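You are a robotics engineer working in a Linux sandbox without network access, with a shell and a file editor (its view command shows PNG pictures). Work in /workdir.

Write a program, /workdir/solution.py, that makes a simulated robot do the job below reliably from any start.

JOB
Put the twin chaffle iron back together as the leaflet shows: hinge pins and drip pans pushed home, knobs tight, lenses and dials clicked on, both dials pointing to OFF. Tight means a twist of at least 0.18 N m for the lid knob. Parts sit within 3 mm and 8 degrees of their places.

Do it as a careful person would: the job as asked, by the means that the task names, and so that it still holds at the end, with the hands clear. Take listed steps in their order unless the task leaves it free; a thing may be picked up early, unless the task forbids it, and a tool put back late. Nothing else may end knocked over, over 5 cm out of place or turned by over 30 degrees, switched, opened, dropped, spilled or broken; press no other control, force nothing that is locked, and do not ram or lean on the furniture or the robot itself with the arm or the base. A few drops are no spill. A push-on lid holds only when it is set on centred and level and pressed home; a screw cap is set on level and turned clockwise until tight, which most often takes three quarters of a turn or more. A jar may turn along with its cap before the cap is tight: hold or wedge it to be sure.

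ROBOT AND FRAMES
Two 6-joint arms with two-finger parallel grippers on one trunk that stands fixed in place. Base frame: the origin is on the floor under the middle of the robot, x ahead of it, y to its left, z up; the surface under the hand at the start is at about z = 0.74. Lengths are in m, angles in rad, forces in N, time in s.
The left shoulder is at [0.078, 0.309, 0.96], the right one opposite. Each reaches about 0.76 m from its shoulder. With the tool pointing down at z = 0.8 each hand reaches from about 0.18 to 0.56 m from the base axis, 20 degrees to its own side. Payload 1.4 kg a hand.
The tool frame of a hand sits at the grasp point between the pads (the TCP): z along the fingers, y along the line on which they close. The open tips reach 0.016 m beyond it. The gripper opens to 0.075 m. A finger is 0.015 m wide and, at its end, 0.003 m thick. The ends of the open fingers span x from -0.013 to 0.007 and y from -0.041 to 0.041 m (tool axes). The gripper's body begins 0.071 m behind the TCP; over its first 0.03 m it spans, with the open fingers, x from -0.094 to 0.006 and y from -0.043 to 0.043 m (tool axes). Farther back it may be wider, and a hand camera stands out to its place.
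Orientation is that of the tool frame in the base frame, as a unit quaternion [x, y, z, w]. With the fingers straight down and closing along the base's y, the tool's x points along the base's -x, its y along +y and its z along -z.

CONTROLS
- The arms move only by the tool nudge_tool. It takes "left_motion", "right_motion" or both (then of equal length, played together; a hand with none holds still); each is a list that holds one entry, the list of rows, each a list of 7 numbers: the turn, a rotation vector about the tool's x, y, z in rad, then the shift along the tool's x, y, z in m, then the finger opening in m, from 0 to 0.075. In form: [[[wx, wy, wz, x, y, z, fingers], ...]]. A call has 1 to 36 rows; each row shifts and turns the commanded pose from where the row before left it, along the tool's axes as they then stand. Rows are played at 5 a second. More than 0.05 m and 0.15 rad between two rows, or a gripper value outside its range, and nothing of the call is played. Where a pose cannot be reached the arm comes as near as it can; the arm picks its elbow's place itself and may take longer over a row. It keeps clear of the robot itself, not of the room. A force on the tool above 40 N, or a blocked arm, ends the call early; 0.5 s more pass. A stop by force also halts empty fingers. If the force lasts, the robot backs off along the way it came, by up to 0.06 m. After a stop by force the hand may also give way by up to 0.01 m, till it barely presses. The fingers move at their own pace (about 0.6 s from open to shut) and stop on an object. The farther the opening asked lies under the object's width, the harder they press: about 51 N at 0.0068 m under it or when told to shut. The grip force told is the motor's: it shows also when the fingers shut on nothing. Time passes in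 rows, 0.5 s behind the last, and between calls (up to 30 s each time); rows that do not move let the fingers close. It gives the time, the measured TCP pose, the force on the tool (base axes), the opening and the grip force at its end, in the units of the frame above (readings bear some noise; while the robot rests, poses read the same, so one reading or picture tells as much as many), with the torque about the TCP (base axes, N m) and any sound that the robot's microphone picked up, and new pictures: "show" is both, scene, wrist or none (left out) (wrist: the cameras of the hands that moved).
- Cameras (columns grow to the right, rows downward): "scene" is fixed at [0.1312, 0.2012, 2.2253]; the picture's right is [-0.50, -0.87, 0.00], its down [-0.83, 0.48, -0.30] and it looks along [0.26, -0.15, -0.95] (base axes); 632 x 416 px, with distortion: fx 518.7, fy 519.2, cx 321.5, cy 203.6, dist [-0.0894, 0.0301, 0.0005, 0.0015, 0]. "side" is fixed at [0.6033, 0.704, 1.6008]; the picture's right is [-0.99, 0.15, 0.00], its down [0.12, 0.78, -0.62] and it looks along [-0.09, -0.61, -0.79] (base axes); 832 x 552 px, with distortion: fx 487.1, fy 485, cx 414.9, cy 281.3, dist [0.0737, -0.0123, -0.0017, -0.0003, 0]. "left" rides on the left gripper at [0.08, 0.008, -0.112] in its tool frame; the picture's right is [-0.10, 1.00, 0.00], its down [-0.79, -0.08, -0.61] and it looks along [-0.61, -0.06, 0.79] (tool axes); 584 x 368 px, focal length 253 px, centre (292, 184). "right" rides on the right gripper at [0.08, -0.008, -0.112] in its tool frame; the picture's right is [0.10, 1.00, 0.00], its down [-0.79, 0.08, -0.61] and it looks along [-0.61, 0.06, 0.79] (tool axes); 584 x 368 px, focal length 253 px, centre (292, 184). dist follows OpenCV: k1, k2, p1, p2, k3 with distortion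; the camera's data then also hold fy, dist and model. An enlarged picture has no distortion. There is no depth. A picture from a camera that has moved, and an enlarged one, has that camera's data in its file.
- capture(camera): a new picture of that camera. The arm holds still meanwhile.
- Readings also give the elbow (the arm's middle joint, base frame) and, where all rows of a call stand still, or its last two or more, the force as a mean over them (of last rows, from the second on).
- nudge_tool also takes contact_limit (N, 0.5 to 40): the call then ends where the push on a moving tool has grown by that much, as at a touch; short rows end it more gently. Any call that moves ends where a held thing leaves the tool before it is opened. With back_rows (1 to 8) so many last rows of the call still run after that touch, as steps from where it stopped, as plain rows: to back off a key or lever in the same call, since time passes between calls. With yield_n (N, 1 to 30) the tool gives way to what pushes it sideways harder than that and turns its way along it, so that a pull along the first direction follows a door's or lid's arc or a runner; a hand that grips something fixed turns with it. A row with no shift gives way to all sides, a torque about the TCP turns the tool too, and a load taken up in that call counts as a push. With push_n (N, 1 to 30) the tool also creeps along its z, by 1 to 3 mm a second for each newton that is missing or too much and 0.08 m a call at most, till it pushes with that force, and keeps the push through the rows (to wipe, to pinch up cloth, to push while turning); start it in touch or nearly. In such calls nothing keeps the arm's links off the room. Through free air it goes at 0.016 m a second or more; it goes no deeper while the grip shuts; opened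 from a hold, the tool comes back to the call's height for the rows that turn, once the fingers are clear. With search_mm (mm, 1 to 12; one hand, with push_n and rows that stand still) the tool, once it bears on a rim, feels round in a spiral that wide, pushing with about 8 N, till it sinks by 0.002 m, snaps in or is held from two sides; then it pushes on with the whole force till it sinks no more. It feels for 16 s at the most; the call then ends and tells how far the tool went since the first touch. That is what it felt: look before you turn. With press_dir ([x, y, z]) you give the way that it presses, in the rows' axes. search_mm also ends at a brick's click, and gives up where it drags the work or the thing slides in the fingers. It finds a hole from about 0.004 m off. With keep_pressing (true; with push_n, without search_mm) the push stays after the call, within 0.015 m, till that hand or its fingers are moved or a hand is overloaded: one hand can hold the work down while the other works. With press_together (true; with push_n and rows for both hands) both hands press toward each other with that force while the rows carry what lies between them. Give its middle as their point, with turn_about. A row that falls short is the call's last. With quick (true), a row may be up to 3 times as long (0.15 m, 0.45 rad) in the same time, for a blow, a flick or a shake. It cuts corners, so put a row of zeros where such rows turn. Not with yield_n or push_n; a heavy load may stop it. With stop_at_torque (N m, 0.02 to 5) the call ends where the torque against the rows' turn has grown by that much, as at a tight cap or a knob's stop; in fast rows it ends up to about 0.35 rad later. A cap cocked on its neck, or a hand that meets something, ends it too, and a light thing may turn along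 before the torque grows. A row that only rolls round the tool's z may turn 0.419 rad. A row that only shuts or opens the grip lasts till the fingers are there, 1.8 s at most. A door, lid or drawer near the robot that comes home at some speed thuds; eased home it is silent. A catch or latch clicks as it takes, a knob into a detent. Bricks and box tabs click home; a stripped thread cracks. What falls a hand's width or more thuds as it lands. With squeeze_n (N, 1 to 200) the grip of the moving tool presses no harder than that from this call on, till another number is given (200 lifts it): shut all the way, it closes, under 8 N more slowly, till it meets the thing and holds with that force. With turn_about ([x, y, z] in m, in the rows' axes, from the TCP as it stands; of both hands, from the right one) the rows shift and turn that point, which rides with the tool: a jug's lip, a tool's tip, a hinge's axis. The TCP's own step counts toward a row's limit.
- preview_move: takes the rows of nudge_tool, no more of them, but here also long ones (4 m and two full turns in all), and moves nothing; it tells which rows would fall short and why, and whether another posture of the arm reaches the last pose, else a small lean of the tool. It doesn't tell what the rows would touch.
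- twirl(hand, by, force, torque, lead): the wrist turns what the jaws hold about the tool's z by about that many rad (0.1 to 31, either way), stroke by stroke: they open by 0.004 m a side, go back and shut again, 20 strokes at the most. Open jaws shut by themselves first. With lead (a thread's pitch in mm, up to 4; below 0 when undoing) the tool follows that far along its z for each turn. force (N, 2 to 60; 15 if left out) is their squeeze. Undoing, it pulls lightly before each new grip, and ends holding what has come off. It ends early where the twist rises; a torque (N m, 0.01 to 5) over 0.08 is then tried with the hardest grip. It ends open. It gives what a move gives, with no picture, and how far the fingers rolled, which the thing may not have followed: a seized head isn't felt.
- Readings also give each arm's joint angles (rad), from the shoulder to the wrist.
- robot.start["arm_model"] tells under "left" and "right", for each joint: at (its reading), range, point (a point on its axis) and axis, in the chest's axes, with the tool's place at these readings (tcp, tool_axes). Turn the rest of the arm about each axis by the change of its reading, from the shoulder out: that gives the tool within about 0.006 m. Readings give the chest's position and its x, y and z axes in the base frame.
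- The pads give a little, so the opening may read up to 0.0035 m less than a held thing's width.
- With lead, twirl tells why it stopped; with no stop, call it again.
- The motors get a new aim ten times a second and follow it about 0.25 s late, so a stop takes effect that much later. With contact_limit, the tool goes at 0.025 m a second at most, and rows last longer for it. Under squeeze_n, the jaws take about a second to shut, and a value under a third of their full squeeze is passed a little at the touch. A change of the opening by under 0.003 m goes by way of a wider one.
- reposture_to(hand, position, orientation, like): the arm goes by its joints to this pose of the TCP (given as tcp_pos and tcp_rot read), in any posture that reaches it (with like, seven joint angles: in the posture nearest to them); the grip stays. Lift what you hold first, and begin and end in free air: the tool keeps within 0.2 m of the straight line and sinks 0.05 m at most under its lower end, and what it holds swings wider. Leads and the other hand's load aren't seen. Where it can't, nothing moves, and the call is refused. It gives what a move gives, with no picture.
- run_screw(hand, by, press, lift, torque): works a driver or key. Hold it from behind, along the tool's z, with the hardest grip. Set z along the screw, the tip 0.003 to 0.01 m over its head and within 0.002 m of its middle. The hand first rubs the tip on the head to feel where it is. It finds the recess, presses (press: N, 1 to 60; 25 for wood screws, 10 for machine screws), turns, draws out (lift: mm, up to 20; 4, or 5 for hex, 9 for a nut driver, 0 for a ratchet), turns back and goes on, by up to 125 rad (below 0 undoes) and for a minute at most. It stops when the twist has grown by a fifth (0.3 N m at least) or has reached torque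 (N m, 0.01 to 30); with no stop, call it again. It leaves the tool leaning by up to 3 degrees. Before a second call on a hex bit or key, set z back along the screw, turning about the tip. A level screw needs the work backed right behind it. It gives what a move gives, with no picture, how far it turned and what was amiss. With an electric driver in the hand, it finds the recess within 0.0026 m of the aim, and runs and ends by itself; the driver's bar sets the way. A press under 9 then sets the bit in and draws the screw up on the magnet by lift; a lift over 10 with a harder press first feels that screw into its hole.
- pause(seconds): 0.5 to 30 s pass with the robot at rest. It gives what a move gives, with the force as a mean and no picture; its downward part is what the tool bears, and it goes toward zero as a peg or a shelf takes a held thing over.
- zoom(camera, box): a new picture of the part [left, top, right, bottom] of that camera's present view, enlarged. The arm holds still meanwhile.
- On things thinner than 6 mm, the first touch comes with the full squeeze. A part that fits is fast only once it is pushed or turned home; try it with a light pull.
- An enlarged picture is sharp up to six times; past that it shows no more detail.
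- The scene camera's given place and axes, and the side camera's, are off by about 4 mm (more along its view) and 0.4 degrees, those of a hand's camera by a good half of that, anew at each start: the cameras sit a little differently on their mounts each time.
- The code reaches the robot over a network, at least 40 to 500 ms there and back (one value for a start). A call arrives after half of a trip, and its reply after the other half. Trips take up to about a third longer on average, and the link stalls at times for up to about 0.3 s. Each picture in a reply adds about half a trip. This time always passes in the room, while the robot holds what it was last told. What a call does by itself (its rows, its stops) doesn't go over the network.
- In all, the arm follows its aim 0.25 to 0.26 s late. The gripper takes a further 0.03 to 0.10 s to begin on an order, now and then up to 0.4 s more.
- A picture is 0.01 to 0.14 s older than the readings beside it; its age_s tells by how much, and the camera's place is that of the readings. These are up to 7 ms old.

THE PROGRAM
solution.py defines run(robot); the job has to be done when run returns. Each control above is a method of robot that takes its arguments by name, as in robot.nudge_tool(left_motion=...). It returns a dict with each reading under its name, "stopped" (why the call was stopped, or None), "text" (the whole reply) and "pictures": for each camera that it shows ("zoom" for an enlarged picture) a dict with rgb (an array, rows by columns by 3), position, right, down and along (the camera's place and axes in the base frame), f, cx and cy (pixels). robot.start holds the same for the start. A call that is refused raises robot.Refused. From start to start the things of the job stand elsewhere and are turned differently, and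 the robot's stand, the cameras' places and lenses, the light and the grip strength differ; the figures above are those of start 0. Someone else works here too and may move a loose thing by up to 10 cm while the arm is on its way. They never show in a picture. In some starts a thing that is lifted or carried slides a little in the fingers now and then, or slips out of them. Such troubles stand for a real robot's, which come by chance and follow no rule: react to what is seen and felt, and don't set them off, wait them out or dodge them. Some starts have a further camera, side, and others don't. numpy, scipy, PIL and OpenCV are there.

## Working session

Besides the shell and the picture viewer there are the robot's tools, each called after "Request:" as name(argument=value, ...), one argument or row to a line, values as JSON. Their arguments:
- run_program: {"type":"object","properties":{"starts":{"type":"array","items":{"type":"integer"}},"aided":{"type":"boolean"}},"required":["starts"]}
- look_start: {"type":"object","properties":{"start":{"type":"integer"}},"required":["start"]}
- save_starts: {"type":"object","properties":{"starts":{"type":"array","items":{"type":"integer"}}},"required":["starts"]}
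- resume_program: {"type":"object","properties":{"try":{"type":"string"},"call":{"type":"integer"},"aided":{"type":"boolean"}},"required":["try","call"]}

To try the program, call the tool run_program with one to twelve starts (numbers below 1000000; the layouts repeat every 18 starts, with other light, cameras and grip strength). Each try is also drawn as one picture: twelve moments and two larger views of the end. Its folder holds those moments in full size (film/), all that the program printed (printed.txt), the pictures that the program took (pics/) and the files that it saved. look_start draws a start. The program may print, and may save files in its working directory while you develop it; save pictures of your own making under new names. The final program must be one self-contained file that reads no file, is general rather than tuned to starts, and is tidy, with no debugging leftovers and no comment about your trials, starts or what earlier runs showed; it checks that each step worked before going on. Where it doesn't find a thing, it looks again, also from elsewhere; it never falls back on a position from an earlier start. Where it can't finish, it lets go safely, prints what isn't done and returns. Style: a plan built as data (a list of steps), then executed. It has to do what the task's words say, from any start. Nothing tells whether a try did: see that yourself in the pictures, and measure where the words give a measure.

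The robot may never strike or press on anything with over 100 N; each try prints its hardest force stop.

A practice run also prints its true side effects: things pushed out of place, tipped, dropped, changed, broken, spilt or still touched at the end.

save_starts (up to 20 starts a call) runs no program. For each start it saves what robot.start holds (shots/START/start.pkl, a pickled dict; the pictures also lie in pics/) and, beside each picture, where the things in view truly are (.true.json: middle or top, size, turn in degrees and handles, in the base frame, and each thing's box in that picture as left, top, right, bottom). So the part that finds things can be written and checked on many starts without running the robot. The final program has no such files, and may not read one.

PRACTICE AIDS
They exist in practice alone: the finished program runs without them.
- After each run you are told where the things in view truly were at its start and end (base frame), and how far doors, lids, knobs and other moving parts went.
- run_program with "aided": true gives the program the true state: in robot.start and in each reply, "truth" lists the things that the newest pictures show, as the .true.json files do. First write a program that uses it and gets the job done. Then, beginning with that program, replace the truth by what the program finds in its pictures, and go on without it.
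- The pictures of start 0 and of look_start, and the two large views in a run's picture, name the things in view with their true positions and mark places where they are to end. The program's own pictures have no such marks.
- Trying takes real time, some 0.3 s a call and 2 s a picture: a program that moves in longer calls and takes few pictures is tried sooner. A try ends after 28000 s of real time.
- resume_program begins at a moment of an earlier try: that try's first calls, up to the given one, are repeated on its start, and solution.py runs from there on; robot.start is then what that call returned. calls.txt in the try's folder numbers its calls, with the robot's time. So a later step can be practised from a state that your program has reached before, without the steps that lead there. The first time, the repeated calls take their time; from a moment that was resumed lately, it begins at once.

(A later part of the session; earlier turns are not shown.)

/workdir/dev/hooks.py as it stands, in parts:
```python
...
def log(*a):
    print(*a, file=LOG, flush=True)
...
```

View /tmp/a.png

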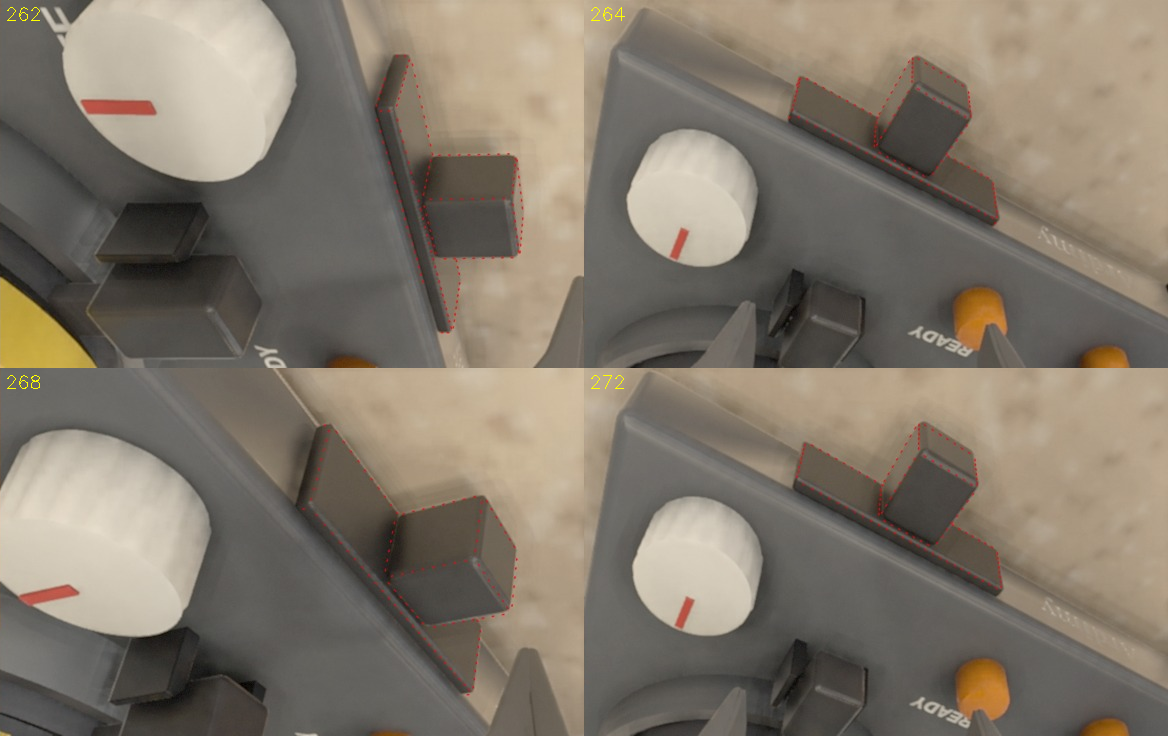

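```bash
cd /workdir; sed -n '/STATE s17/,/STATE s18/p' runs/030_start3/log.txt | cut -c1-150 | grep -E "seated|offset|align" | head -24; sed -n '/STATE s17/,/STATE s18/p' runs/030_start3/log.txt | grep -E "offset|FAULT" | tail -4
```

```text
 seated #271 heat dial seen=0.74 n=298 shows=None d [ 0.9  0.4  0.3 -0.1 -0.2 15.2] sd [0.3 0.2 0.1]
  offset [0.7 0.5 0.5] 0.5 15.2 0.3
 seated #273 heat dial seen=0.70 n=298 shows=None d [ 0.5  0.4 -0.3  0.2  0.5  1.2] sd [0.3 0.1 0.1]
  offset [ 1.3  0.8 -0.3] 0.2 16.4 0.3
 seated #277 heat dial seen=0.80 n=176 shows=None d [-0.4 -1.6 -0.2  0.5 -0.1 -0. ] sd [0.4 0.2 0.2]
  align [-0.5 -0.4  0.   0.   0.  15.6]
 seated #279 heat dial seen=0.81 n=194 shows=None d [-0.6  0.3 -0.5 -0.8  0.3  0. ] sd [0.3 0.2 0.2]
  align [0.2 0.  0.  0.  0.  3.4]
 seated #281 heat dial seen=0.79 n=184 shows=None d [-0.5 -0.5 -0.2  0.5 -0.8  0. ] sd [0.3 0.3 0.2]
  align [0.6 0.6 0.  0.  0.  0.6]
 seated #283 heat dial seen=0.79 n=168 shows=None d [ 0.2 -0.4 -0.9 -0.6  1.4 -0. ] sd [0.3 0.3 0.2]
  align [0.5 0.3 0.  0.  0.  0. ]
 seated #285 heat dial seen=0.75 n=282 shows=None d [ 0.7  0.3  0.2  1.1 -1.4 20.9] sd [0.3 0.2 0.1]
  offset [0.  0.1 0.8] 1.0 20.9 0.3
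 seated #287 heat dial seen=0.66 n=300 shows=None d [ 0.6  0.5 -0.3 -0.5  0.8 10.6] sd [0.3 0.1 0.1]
  offset [ 0.7  0.5 -0.1] 0.1 31.5 0.3
 seated #291 heat dial seen=0.79 n=142 shows=None d [-0.5 -0.8 -0.7 -0.8  1.7 -0. ] sd [0.4 0.2 0.2]
  align [-0.4 -0.2  0.   0.   0.   2.7]
 seated #293 heat dial seen=0.70 n=200 shows=None d [-1.   0.2 -0.2 -1.5  0.3  0. ] sd [0.3 0.2 0.1]
  align [0.  0.1 0.  0.  0.  0.9]
 seated #295 heat dial seen=0.63 n=274 shows=None d [-2.6 -1.6  1.3  1.8  1.2 34.8] sd [0.3 0.2 0.1]
  offset [-2.7 -1.6  1.1] 1.9 33.9 0.3
 seated #297 heat dial seen=0.66 n=300 shows=None d [ 2.5  1.4  0.2  0.9 -1.5  3. ] sd [0.3 0.1 0.1]
  offset [-0.3 -0.2  1.1] 0.1 36.9 0.3
  offset [ 0.2 -0.3  0.4] 0.5 -15.6 0.3
  offset [ 0.9  0.6 -0.1] 0.2 -10.5 0.3
  FAULT heat dial (right) aside t=3253 call=1414
  offset [-0.   0.5  0.3] 0.4 0.2 0.3
```

```bash
cd /workdir; cat dev/o.py; python3 dev/o.py 030_start3 271 273 277 283 285 287 z
```

```text
import sys,cv2,numpy as np,glob
d=sorted(glob.glob('/workdir/runs/'+sys.argv[1]+'*'))[0]; ims=[]
half='z' in sys.argv[2:]
for n in sys.argv[2:]:
    if n=='z': continue
    i=cv2.imread(f'{d}/o/{int(n):03d}.jpg'); i=i[:,i.shape[1]//2:].copy() if half else i
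    cv2.putText(i,n,(5,20),0,0.6,(0,255,255),1); ims.append(i)
if half:
    if len(ims)%2: ims.append(ims[0]*0)
    ims=[np.hstack(ims[k:k+2]) for k in range(0,len(ims),2)]
cv2.imwrite('/tmp/a.png',np.vstack(ims))
```

View /tmp/a.png

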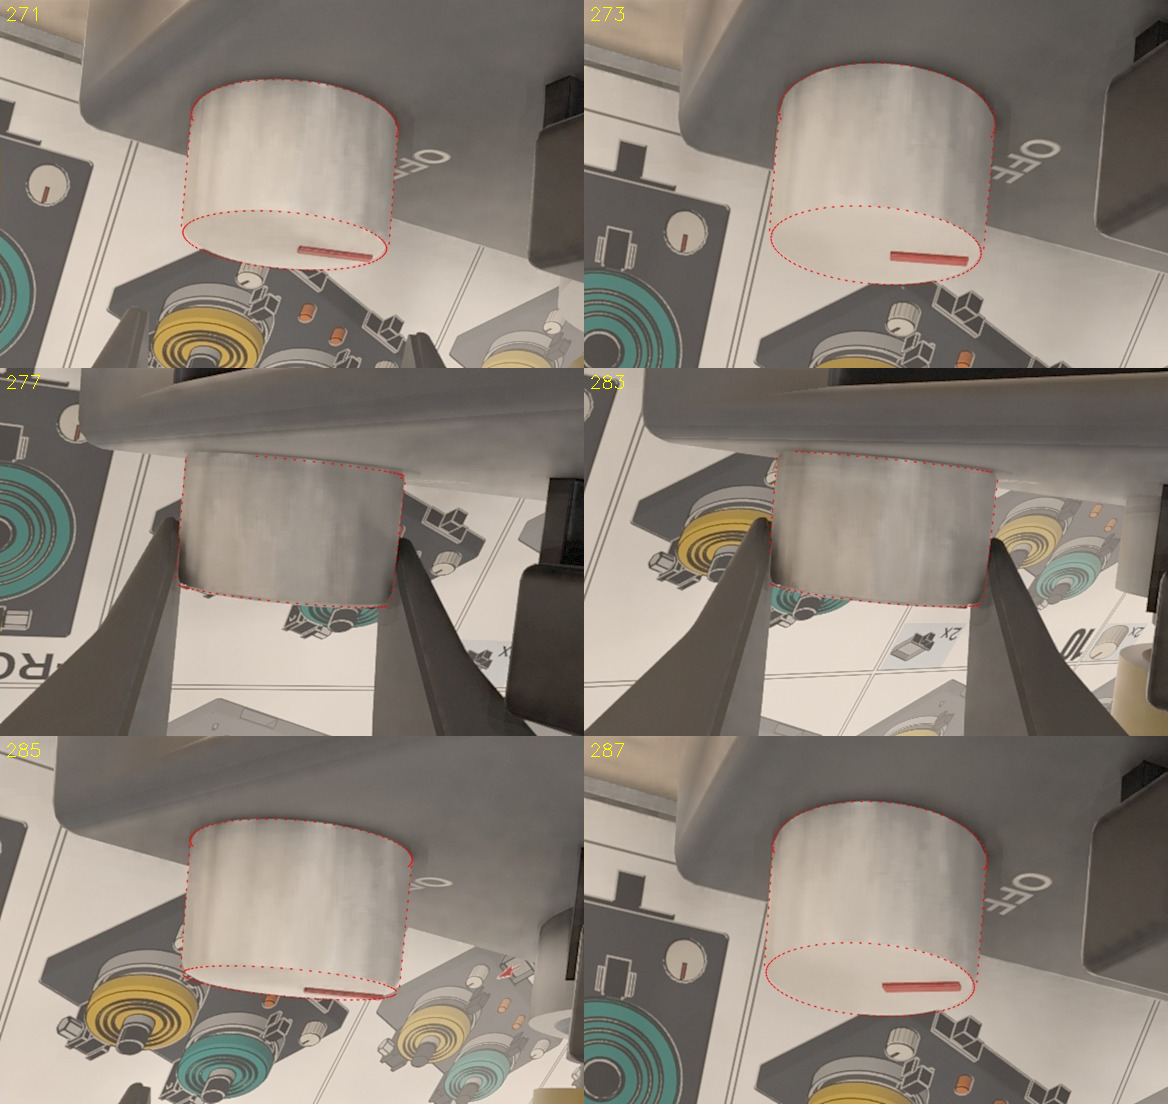

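```bash
cd /workdir; sed -n '/STATE s13/,/STATE s14/p' runs/030_start2/log.txt | cut -c1-190 | grep -vE "glance|seated .* yellow" | head -64; echo; sed -n '/STATE s13/,/STATE s14/p' runs/030_start3/log.txt | cut -c1-120 | grep -E "stroke|turn|REACH" | head -24
```

```text
STATE s13 call=666 t=1492 cpu=214
  offset [-1.1 -1.5  1.6] 1.6 -0.4 1.3
  offset [-0.7 -0.7  0.3] 0.4 0.2 0.1
  TRUTH [0.523, -0.08] teal lid(-74,27,77|-0,0) yellow lid(74,27,77|-0,0)
MOVE t=1514 lid knob (right) ('right', 4.6, [0.356, 0.222], 'grip', 35, 'tilt', 35, False)
  peck [ 0.  0. 13.] 0.0 found [ 1.  -0.9 14.1]
  peck [ 0.  0. 13.] 0.0 found [ 0.4 -0.8 12.5]
  peck [0.  0.  4.5] 0.0 found [ 2.1 -2.9 10.6]
  peck [ 1.1 -1.4  9.6] 2.5 found [ 2.1 -2.5 10.3]
  peck [-0.7  1.  14. ] 0.0 found [-0.5  1.6 14.6]
  peck [-0.7  1.   6.6] 0.0 found [-0.  -0.7  8.4]
  peck [-0.7  1.3  2. ] 0.0 found [-0.5  0.1  3. ]
  weight 0.18
  stroke right 3.1 15
 seated #160 lid knob seen=0.53 n=306 shows=None d [-0.3 -2.9 -0.3 -2.9  0.8  0. ] sd [0.1 0.2 0.3]
  turn 0 0.04 54.6 [ 1.1  0.8  1.  -0.  -0.3  0. ] [-2.6, -1.5, -0.3]
  turn 12 0.12 29.5 [-0.5  2.1 -0.9  0.4  0.1  0.3] [-6.2, -1.9, 0.1]
  turn 12 0.05 29.4 [-1.1  3.  -1.2  0.4  0.1  0.2] [-3.9, -1.0, -0.4]
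  turn 12 0.02 29.0 [-0.4  1.7 -2.   0.5  0.2  0.4] [-1.6, -0.2, 0.3]
  turn 12 0.06 29.0 [-0.4  1.9  0.5  0.4 -0.1  0.9] [-4.5, -1.9, -0.1]
  turn 12 0.12 29.5 [-0.6  2.5 -0.5  0.6  0.2  0.4] [-4.4, -1.4, 0.9]
  turn 12 0.05 29.2 [-0.8  2.2  0.9  0.6 -0.2  0.3] [-3.5, -0.2, 1.5]
  turn 12 0.09 29.1 [-0.9  3.  -2.1  1.   0.2  0.3] [-1.9, -1.1, -0.2]
  turn 12 0.29 29.3 [ 2.7  6.8  3.4  1.2 -1.   2.2] [-3.0, -1.9, 2.0]
 seated #162 lid knob seen=0.70 n=226 shows=None d [ 2.7  7.  -2.2  3.1 -1.1  0. ] sd [0.1 0.4 0.3]
  turn 24 0.37 28.9 [ 0.4  1.2 -0.8  0.1 -0.3  2. ] [-5.7, -2.2, -0.4]
 seated #164 lid knob seen=0.75 n=228 shows=None d [ 0.4  2.5 -2.7 -0.   0.3 -0. ] sd [0.1 0.4 0.2]
  turn 24 0.31 28.9 [-1.8  1.6 -0.4 -0.   0.4  1.8] [-4.4, -2.0, 0.7]
 seated #166 lid knob seen=0.78 n=224 shows=None d [-0.2  1.2 -1.5  0.1  0.4  0. ] sd [0.1 0.4 0.2]
  turn 36 0.43 28.9 [ 0.7 -1.8 -0.6 -0.2 -0.1  2.4] [-3.4, -2.4, 0.8]
   REACH ["right hand out of reach, approached as far as the arm can: row 1 (row 1: the arm can't take that pose from this posture; short by 0.0 m and 0.052 rad)"]
 seated #168 lid knob seen=0.73 n=222 shows=None d [-0.2  1.  -1.5  0.4  0.6  0. ] sd [0.1 0.4 0.3]
    press r t=1820 n=28 err [  9.9   5.4   6.9  -2.1  -2.7 110.8] lag [0. 0. 0. 0. 0. 0.] F [ 1.  0. -0.] w=2.1 stopped in row 8 (right hand): the held thing left the tool; the commanded pos
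  SETBACK fit the lid knob (right) the right arm was stopped: stopped in row 8 (right hand): the held thing left the tool; the commanded pose is now the measured one t=1820 call=787
  survey [('base', [0.519, -0.079]), ('drip pan', [0.635, -0.31]), ('drip pan', [0.672, 0.262]), ('heat dial', [0.315, -0.28]), ('heat dial', [0.313, -0.172]), ('lamp lens', [0.362, 0.057]),
  stroke right 4.7 15
 seated #170 lid knob seen=0.72 n=214 shows=None d [-1.2 -2.  -1.1 -0.4 -0.2  0. ] sd [0.1 0.4 0.2]
  turn 0 0.06 54.1 [-1.3  6.5  1.   0.8  0.3  0.4] [-2.9, -3.2, 0.1]
  turn 12 0.19 28.8 [-2.9  5.1  0.   0.1  0.7  1.2] [-2.2, -3.6, 2.4]
 seated #172 lid knob seen=0.67 n=208 shows=None d [ 0.5  1.7  1.7 -1.1  0.   0. ] sd [0.1 0.5 0.1]
  turn 24 0.11 28.1 [-4.9  4.1  0.2  0.1  1.2  1.2] [-3.5, -1.8, 3.0]
  turn 24 0.28 29.2 [ 1.2 -2.2 -0.5 -0.8 -0.1  0.6] [-2.0, -4.6, 0.0]
 seated #174 lid knob seen=0.65 n=204 shows=None d [-0.   0.6 -0.9  0.1  0.2 -0. ] sd [0.1 0.5 0.1]
    press r t=1947 n=28 err [14.4 -9.3 10.8 -1.4 -4.2 43.9] lag [0. 0. 0. 0. 0. 0.] F [3. 1. 0.] w=0.0 stopped in row 21 (right hand): the held thing left the tool; the commanded pose is now
  SETBACK fit the lid knob (right) the right arm was stopped: stopped in row 21 (right hand): the held thing left the tool; the commanded pose is now the measured one t=1947 call=841
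  survey [('base', [0.518, -0.079]), ('drip pan', [0.635, -0.31]), ('drip pan', [0.672, 0.262]), ('heat dial', [0.315, -0.28]), ('heat dial', [0.313, -0.172]), ('lamp lens', [0.362, 0.057]),
  stroke right 4.6 11
 seated #176 lid knob seen=0.62 n=228 shows=None d [ 2.2 -3.4 -3.6  2.3  0.7 -0. ] sd [0.3 0.3 0.4]
  turn 0 0.02 54.0 [-0.3  0.1 -0.   0.1 -0.2  0.3] [-5.4, -2.7, -0.9]
  turn 12 0.14 29.2 [-2.8  2.1 -1.3  0.3  0.5  1. ] [-4.6, -2.2, 0.7]
 seated #178 lid knob seen=0.73 n=236 shows=None d [-0.5  1.6  1.5 -1.4 -0.4  0. ] sd [0.3 0.3 0.2]
  turn 24 0.24 28.9 [-2.1  0.2 -0.4 -0.5  0.7  1.4] [-4.9, -2.1, 0.2]
 seated #180 lid knob seen=0.76 n=236 shows=None d [-0.  -0.2 -0.9  0.  -0.1  0. ] sd [0.3 0.2 0.2]
    press r t=2042 n=20 err [ 14.8 -15.6   3.7  -3.3  -2.8  20.9] lag [0. 0. 0. 0. 0. 0.] F [ 2. -1.  1.] w=0.0 stopped in row 18 (right hand): the held thing left the tool; the commanded po
  SETBACK fit the lid knob (right) the right arm was stopped: stopped in row 18 (right hand): the held thing left the tool; the commanded pose is now the measured one t=2042 call=886
  survey [('base', [0.518, -0.079]), ('drip pan', [0.635, -0.31]), ('drip pan', [0.672, 0.262]), ('heat dial', [0.315, -0.28]), ('heat dial', [0.313, -0.172]), ('lamp lens', [0.362, 0.057]),
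  stroke right 6.4 9
 seated #182 lid knob seen=0.61 n=232 shows=None d [-1.1 -0.2  0.5 -0.  -1.2  0. ] sd [0.1 0.4 0.2]
  turn 0 0.0 54.3 [-1.   2.1  2.8  0.8 -0.1 -0.1] [1.4, 1.4, -0.5]
  turn 12 0.17 28.9 [-0.  -0.8  1.1 -0.  -0.2  0.3] [6.4, 0.6, 0.4]
 seated #184 lid knob seen=0.52 n=292 shows=None d [-0.4  0.4  2.  -3.5  1.1 -0.1] sd [0.1 0.4 0.1]
  turn 24 0.47 28.6 [ 5.4  0.9  1.3 -0.1 -1.6  1.9] [4.8, 0.1, -1.2]
   REACH ["right hand out of reach, approached as far as the arm can: row 1 (row 1: the arm can't take that pose from this posture; short by 0.0 m and 0.07 rad)"]
 seated #186 lid knob seen=0.75 n=230 shows=None d [ 0.4  0.8 -2.9  4.7 -0.6  0. ] sd [0.1 0.5 0.1]

  stroke left 8.4 7
  turn 0 0.03 54.5 [-0.3 -0.4  1.3  0.1 -0.  -0.2] [-3.0, 0.4, 0.6]
  turn 12 0.03 29.5 [-0.4  1.2 -2.2  0.2  0.2  0.4] [-4.0, -0.6, 0.9]
  turn 12 0.06 29.3 [-0.6 -0.5 -0.7 -0.1  0.   0.5] [-2.5, -0.6, 1.1]
   REACH ["left hand out of reach, approached as far as the arm can: row 1 (row 1: the arm can't take that pose from thi
  turn 12 0.1 29.0 [-0.4 -1.   2.8 -0.3 -0.6  0.3] [-3.6, 0.8, 0.8]
   REACH ["left hand out of reach, approached as far as the arm can: row 1 (row 1: the arm can't take that pose from thi
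  turn 12 0.07 29.4 [-1.3  0.  -2.6  0.3  0.3  0.5] [-7.2, 2.1, 0.3]
  turn 12 0.07 29.0 [-0.6 -0.1 -0.7  0.3  0.1  0.4] [-5.0, 1.7, 0.9]
  turn 12 0.1 28.6 [-0.9 -0.3 -2.8  0.4  0.   0.5] [-4.2, 0.5, 0.3]
  turn 12 0.06 29.6 [-1.1 -0.1 -2.5  0.5  0.2  0.3] [-5.9, 1.2, 1.5]
  turn 12 0.06 29.1 [-0.8 -1.6 -0.9  0.   0.   0.3] [-5.5, 1.0, 1.6]
   REACH ["left hand out of reach, approached as far as the arm can: row 1 (row 1: the arm can't take that pose from thi
  turn 12 0.05 29.0 [-1.4 -1.5 -1.1  0.3  0.   0.3] [-4.3, 1.2, 1.1]
   REACH ["left hand out of reach, approached as far as the arm can: row 1 (row 1: the arm can't take that pose from thi
  turn 12 0.07 29.4 [-0.7 -2.2  0.8  0.   0.2  0.2] [-4.9, 2.4, 1.1]
  turn 12 0.08 29.3 [-1.6 -1.5 -0.8 -0.1  0.3  0.3] [-5.0, 1.0, 1.3]
  turn 12 0.09 28.8 [-0.9 -1.8 -0.7  0.2 -0.1  0.1] [-5.4, 0.1, 1.7]
   REACH ["left hand out of reach, approached as far as the arm can: row 1 (row 1: the arm can't take that pose from thi
  turn 12 0.05 29.5 [-2.7 -0.8 -4.   0.4  0.5  0.1] [-4.7, 1.7, 1.1]
  turn 12 0.07 29.1 [-1.4 -2.2 -1.5  0.3  0.   0.1] [-5.3, 0.9, 1.5]
  turn 12 0.06 28.9 [-3.5 -1.2 -1.3  0.2  0.3  0. ] [-6.0, 0.9, 0.8]
  turn 12 0.1 29.7 [-2.3 -3.  -0.3 -0.2  0.3 -0.5] [-5.4, 0.7, 1.7]
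   REACH ["left hand out of reach, approached as far as the arm can: row 1 (row 1: the arm can't take that pose from thi
```

```bash
cd /workdir; for s in 2 0 3 5; do echo == $s; grep -E "glance \[[0-9]" runs/030_start$s/log.txt | tr '\n' ' '; grep -E "TEXT" runs/030_start$s/log.txt | sort | uniq -c; grep -c "located=False" runs/030_start$s/log.txt;  done; sed -n '/STATE s10/,/STATE s11/p' runs/030_start2/log.txt | cut -c1-420 | grep -E "MOVE|sight|SETB|survey" ; grep -m1 -n survey runs/030_start2/log.txt | cut -c1-20;  sed -n '/STATE s10/,/STATE s11/p' runs/030_start0/log.txt | cut -c1-170 | tail -32
```

```text
== 2
  glance [0.02]       4    TEXT heard: snap
2
== 0
  glance [0.03]   glance [0.02]   glance [0.03]   glance [0.03]       4    TEXT heard: snap
8
== 3
  glance [0.03]   glance [0.02]       4    TEXT heard: snap
62
== 5
      4    TEXT heard: snap
19
MOVE t=838 hinge pin (left) ('left', 6.9, [0.663, 0.127], 'grip', 57, 'tilt', 40, False)
 sight #84 hinge pin seen=0.05 n=316 shows=0.03 d [ 0.1 -0.4 -0.  -0.  -0.   1.3] sd [0.9 0.4 0.5]
  SETBACK fit the hinge pin (left) the hinge pin is not where it was t=867 call=392
  survey [('base', [0.519, -0.079]), ('drip pan', [0.635, -0.31]), ('drip pan', [0.671, 0.262]), ('lid knob', [0.356, 0.222]), ('lid knob', [0.324, -0.113]), ('heat dial', [0.315, -0.28]), ('heat dial', [0.313, -0.172]), ('lamp lens', [0.362, 0.057]), ('lamp lens', [0.276, 0.052]), ('hinge pin', [0.705, -0.413]), ('hinge pin', [0.577, 0.177])]
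MOVE t=929 hinge pin (left) ('left', 6.1, [0.577, 0.177], 'grip', 58, 'tilt', 45, False)
140:  survey [('base
  SETBACK fit the hinge pin (left) the left arm was stopped: stopped in row 4 (left hand): the arm was blocked (hand on something outside); the commanded pose is now the 
  survey [('base', [0.517, -0.146]), ('drip pan', [0.62, -0.376]), ('drip pan', [0.681, 0.202]), ('lid knob', [0.535, -0.349]), ('lid knob', [0.363, 0.202]), ('heat dial'
  glance []
  push left 1.3 14.9
    look left located=False innov [0. 0. 0. 0. 0. 0.]
 seated #113 hinge pin seen=0.43 n=234 shows=None d [ -0.6 -10.6   4.4  -4.3   7.9   4.6] sd [0.6 0.5 0.2]
  shove 3 [0.5 2.1 4.3]
  shove 6 [2.  1.9 5.3]
  shove 9 [3.6 1.8 6.4]
  shove 11 [4.6 1.6 7. ]
    look left located=False innov [0. 0. 0. 0. 0. 0.]
 seated #115 hinge pin seen=0.49 n=238 shows=None d [-5.8  5.4 -0.9  4.2  3.6  0.1] sd [0.5 0.4 0.1]
  offset [-7.1 -7.5  5.4] 0.0 4.5 0.5
 seated #117 hinge pin seen=0.50 n=142 shows=None d [  6.4  -9.1  -2.7  -0.7 -16.2  -2.8] sd [0.7 0.6 0.7]
  offset [ 2.  -2.9  1.3] 0.0 2.0 0.7
  TRUTH [0.523, -0.139] hinge pin(-82,90,71|1,28)
  FAULT hinge pin (left) aside t=1416 call=574
  push right 1.2 -2.8
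 seated #119 hinge pin seen=0.74 n=138 shows=None d [  1.7   1.4  -0.5   2.9 -12.7   1.9] sd [0.3 0.1 0.3]
  shove 3 [ 3.3 -0.2 -0.6]
  shove 6 [ 5.7  0.2 -1.8]
  shove 9 [ 9.   1.2 -1.5]
  shove 11 [10.   0.9 -1.9]
 seated #121 hinge pin seen=0.70 n=140 shows=None d [ 0.4 -0.2 -0.6  0.3 -1.7 -1.2] sd [0.3 0.1 0.3]
  offset [ 1.4 -1.4 -0.3] 0.0 -0.2 0.3
 seated #123 hinge pin seen=0.75 n=170 shows=None d [ 1.6  1.6 -0.9  1.3  0.6  3.4] sd [0.4 0.3 0.4]
  offset [ 0.4  0.2 -0.7] 0.0 2.0 0.4
  TRUTH [0.523, -0.139] hinge pin(-82,90,71|0,27)
 seated #125 teal lid seen=0.74 n=492 shows=None d [ 0.7 -1.1 -0.9 -0.4  0.   0.3] sd [0.2 0.2 0.3]
  offset [ 1.7  0.1 -0.5] 0.8 0.7 0.2
  TRUTH [0.523, -0.139] teal lid(-72,27,77|1,0) yellow lid(74,28,77|0,0)
STATE s11 call=596 t=1448 cpu=234
```

```bash
cd /workdir; python3 - <<'EOF'
import re
for s in (0,2,3,5):
    cur=None;out=[]
    for l in open(f'runs/030_start{s}/log.txt'):
        if l.startswith('MOVE'):
            m=re.match(r"MOVE t=\d+ (.*) \('(\w).*'tilt', (\d+), (.*)\)",l)
            if m: cur=[m.group(1)+' '+m.group(2)+m.group(3),[]]; out.append(cur)
        elif l.startswith('  peck'):
            v=re.findall(r'\[([^\]]*)\]',l); cur[1].append([float(x) for x in v[1].split()])
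    print(s,' '.join('%s:%d'%(n.split()[0][:2]+n.split()[1][:3]+n.split()[-1],len(p)) for n,p in out))
    for n,p in out:
        if 'pan' in n and p: print('   ',n,' '.join('(%.1f %.1f %.0f)'%tuple(x) for x in p[:30]))
EOF
for s in 0 3 5; do sed -n '/STATE s18/,$p' runs/030_start$s/log.txt | grep -E "offset|shove|push|TRUTH" | cut -c1-100 | tr '\n' ';' | sed 's/  */ /g'; echo; echo; done
```

```text
0 herinl40:5 herinr40:3 bar30r30:0 aslowr10:0 aslidr20:0 bar20r20:0 asdrir35:0 bar20r20:0 loplar20:3 loplal25:0 loplar30:5 upplar25:3 upplar50:3 telidl20:0 telidl40:4 yelidr25:7 hipinl20:4 hipinl50:0 hipinl40:0 hipinr40:8 liknor25:5 liknor35:4 lalenr0:6 lalenr40:5 hediar40:6 hediar0:7 drpanr20:15 drpanl40:8
    drip pan (left) r20 (-0.5 -1.8 57) (-1.7 -1.2 57) (0.5 -0.5 58) (1.6 -0.1 53) (3.6 1.0 53) (1.9 1.9 51) (-2.9 -2.3 56) (-0.8 -2.0 52) (-1.2 -1.7 51) (-1.6 -1.3 56) (-0.8 0.1 48) (-0.7 0.2 36) (-0.4 -0.6 24) (-0.4 -0.9 11) (-0.5 -0.1 -2)
    drip pan (right) l40 (-4.5 -2.1 45) (-4.7 -1.5 46) (-4.4 -1.1 45) (-2.3 -1.3 40) (-2.3 -0.1 28) (-2.2 -0.3 16) (-1.8 0.3 5) (-1.7 -0.2 -1)
2 herinr40:3 herinr40:4 loplar30:4 loplal15:0 loplar35:2 upplar30:15 upplal15:0 upplal50:14 telidl35:11 yelidr30:11 hipinl40:0 hipinl45:4 hipinr45:7 liknor30:4 liknor35:7 lalenr0:5 lalenr0:3 hediar40:5 hediar0:4 drpanr25:11 drpanl45:0 drpanr20:26 drpanl40:0
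    drip pan (left) r25 (1.6 1.8 46) (-0.7 -1.3 46) (-0.2 -0.3 45) (1.1 0.4 41) (0.4 2.1 39) (-0.4 -0.6 45) (0.1 -0.3 39) (-0.6 -0.4 28) (-0.8 -1.0 17) (0.0 -1.1 6) (0.2 0.4 1)
    drip pan (right) r20 (-0.6 1.3 57) (-0.6 1.0 57) (-0.9 0.1 56) (1.9 1.2 52) (-0.1 2.0 51) (-2.5 -1.8 55) (-0.1 -0.2 52) (-0.9 0.1 50) (-2.6 -1.4 54) (0.1 -1.0 51) (-1.3 -0.6 50) (-1.0 -0.2 55) (2.2 1.1 47) (1.4 2.2 46) (-4.1 -2.6 50) (0.2 -0.7 47) (-0.1 -0.1 46) (-0.9 -1.3 51) (1.8 -0.9 47) (0.8 -0.0 46) (-2.1 2.1 53) (-2.0 0.5 44) (-2.0 1.4 32) (-1.1 1.7 21) (-1.9 0.8 8) (-0.4 1.7 -0)
3 herinl40:3 herinl45:4 bal50l50:0 ashear0:0 bal50l50:0 bal45l45:0 loplar15:5 loplal20:0 loplar45:3 upplal20:12 upplar50:10 upplal50:5 telidl45:0 telidl25:5 yelidr45:0 yelidr55:6 hipinl30:6 hipinr0:0 hipinl40:5 liknol25:2 liknol45:3 lalenr40:6 lalenr40:6 hediar40:4 hediar50:0 hediar50:8 drpanl50:7 drpanr30:0 drpanr40:8
    drip pan (left) l50 (1.8 -0.3 43) (0.4 -0.7 45) (-0.6 0.8 39) (-0.7 0.8 27) (-0.5 0.4 15) (-0.4 -0.6 6) (-0.4 0.1 2)
    drip pan (right) r40 (1.6 -1.4 47) (-1.6 1.3 44) (0.2 -0.3 45) (0.6 -0.8 41) (-2.8 -1.2 26) (-0.5 -0.4 15) (-1.7 1.0 4) (-0.3 0.0 -1)
5 herinl40:3 herinr40:5 bar35r35:0 aslowr15:0 asdrir40:0 bar30r30:0 bar30r30:0 loplal40:2 loplar15:2 upplar35:10 upplal15:0 upplar45:5 telidl45:4 yelidr45:4 hipinl30:9 hipinl55:0 hipinl50:0 hipinl40:0 hipinr45:4 liknor35:2 liknor30:2 lalenr0:3 lalenl40:4 hedial40:7 hediar0:3 drpanr25:6 drpanl50:0 drpanl45:9
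    drip pan (left) r25 (-0.6 -0.5 56) (-0.3 -0.1 48) (-0.4 0.3 35) (-0.7 0.6 22) (-0.6 -0.0 11) (-0.6 -0.4 -0)
    drip pan (right) l45 (0.4 0.5 46) (2.5 0.3 43) (2.1 -0.5 41) (2.2 -1.2 46) (0.1 -0.3 38) (-0.6 0.2 27) (-1.3 0.4 15) (-0.8 -0.3 4) (-0.7 -0.0 -1)
 push left 0.3 6.0; shove 3 [-1.7 3.9 4.4]; shove 6 [-2.7 5.8 4.5]; shove 9 [-3.1 7.3 4.7]; shove 11 [-3.3 8.3 4.7]; offset [ 1.9 0.8 -1.2] 1.0 0.2 0.4; TRUTH [0.523, -0.139] drip pan(-74,-88,20|0,0); push right 0.3 18.0; shove 3 [ 0.8 -0.4 -0.1]; shove 6 [1.2 0.9 0.1]; shove 9 [2. 2.1 0.4]; shove 11 [3. 2.9 0.5]; offset [ 1.3 -0.2 -0.6] 1.8 -0.5 0.4; TRUTH [0.523, -0.139] drip pan(75,-88,20|-0,0) drip pan(-74,-88,20|-0,0);

 push right 0.2 20.0; shove 3 [0. 1.8 1.2]; shove 6 [-0.4 3. 1.3]; shove 9 [-0.6 5.4 0.7]; shove 11 [-1.1 7.1 1.5]; offset [ 0.5 1.1 -1.3] 1.6 0.2 0.4; TRUTH [0.562, 0.022] drip pan(-76,-88,20|0,0); push right 1.1 18.0; shove 3 [-0.7 4.5 0.6]; shove 6 [-2.1 7.8 0.2]; shove 9 [-2.8 10.5 1.2]; shove 11 [-2.6 11.5 1.1]; offset [ 3.7 1.3 -1.3] 1.9 -0.4 0.5; offset [ 3.4 0.5 -1.9] 1.7 0.1 0.4; TRUTH [0.562, 0.022] drip pan(-76,-88,20|0,0) drip pan(74,-88,20|0,0); push right 1.1 -0.5; shove 3 [-1.8 3.3 -0.7]; shove 6 [-2.5 5.8 0.6]; shove 9 [-3. 8.6 0.5]; shove 11 [-3.1 9.8 0.5]; offset [ 3.9 0.6 -1.6] 2.1 0.3 0.4; offset [ 3.4 0.4 -1.6] 1.9 0.2 0.4; TRUTH [0.562, 0.022] drip pan(-76,-88,20|0,0) drip pan(74,-88,20|0,0); offset [ 1.5 1.1 -1. ] 0.9 -0.9 0.4; TRUTH [0.562, 0.022] drip pan(-76,-88,20|-0,0) drip pan(74,-88,20|-0,0);

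 push right 0.2 6.0; shove 3 [1. 1.8 1.2]; shove 6 [1.6 2.9 1.2]; shove 9 [2.7 4.2 1.5]; shove 11 [3.8 5.8 1.7]; offset [-1.8 1.2 -2.6] 0.2 -0.2 0.4; offset [-0. 0.5 -1.3] 0.8 0.5 0.2; TRUTH [0.572, -0.105] drip pan(-74,-88,20|0,0); push right 0.2 18.0; shove 3 [ 0.6 -0.3 0.4]; shove 6 [1.1 0.7 0.2]; shove 9 [1.4 1.8 0.6]; push right 0.4 17.0; shove 3 [-0.2 3. 1.1]; shove 6 [0.3 4.2 1.2]; shove 9 [0.7 5.1 1.5]; push right 0.5 -2.5; shove 3 [1.5 0.6 2.9]; shove 6 [2.3 1.9 3.3]; shove 9 [2.3 3. 3.7]; shove 11 [2.6 3.7 4. ]; offset [ 1. -0.1 -0.5] 1.0 0.4 0.3; TRUTH [0.572, -0.105] drip pan(75,-89,20|0,0) drip pan(-75,-88,20|0,0);
```

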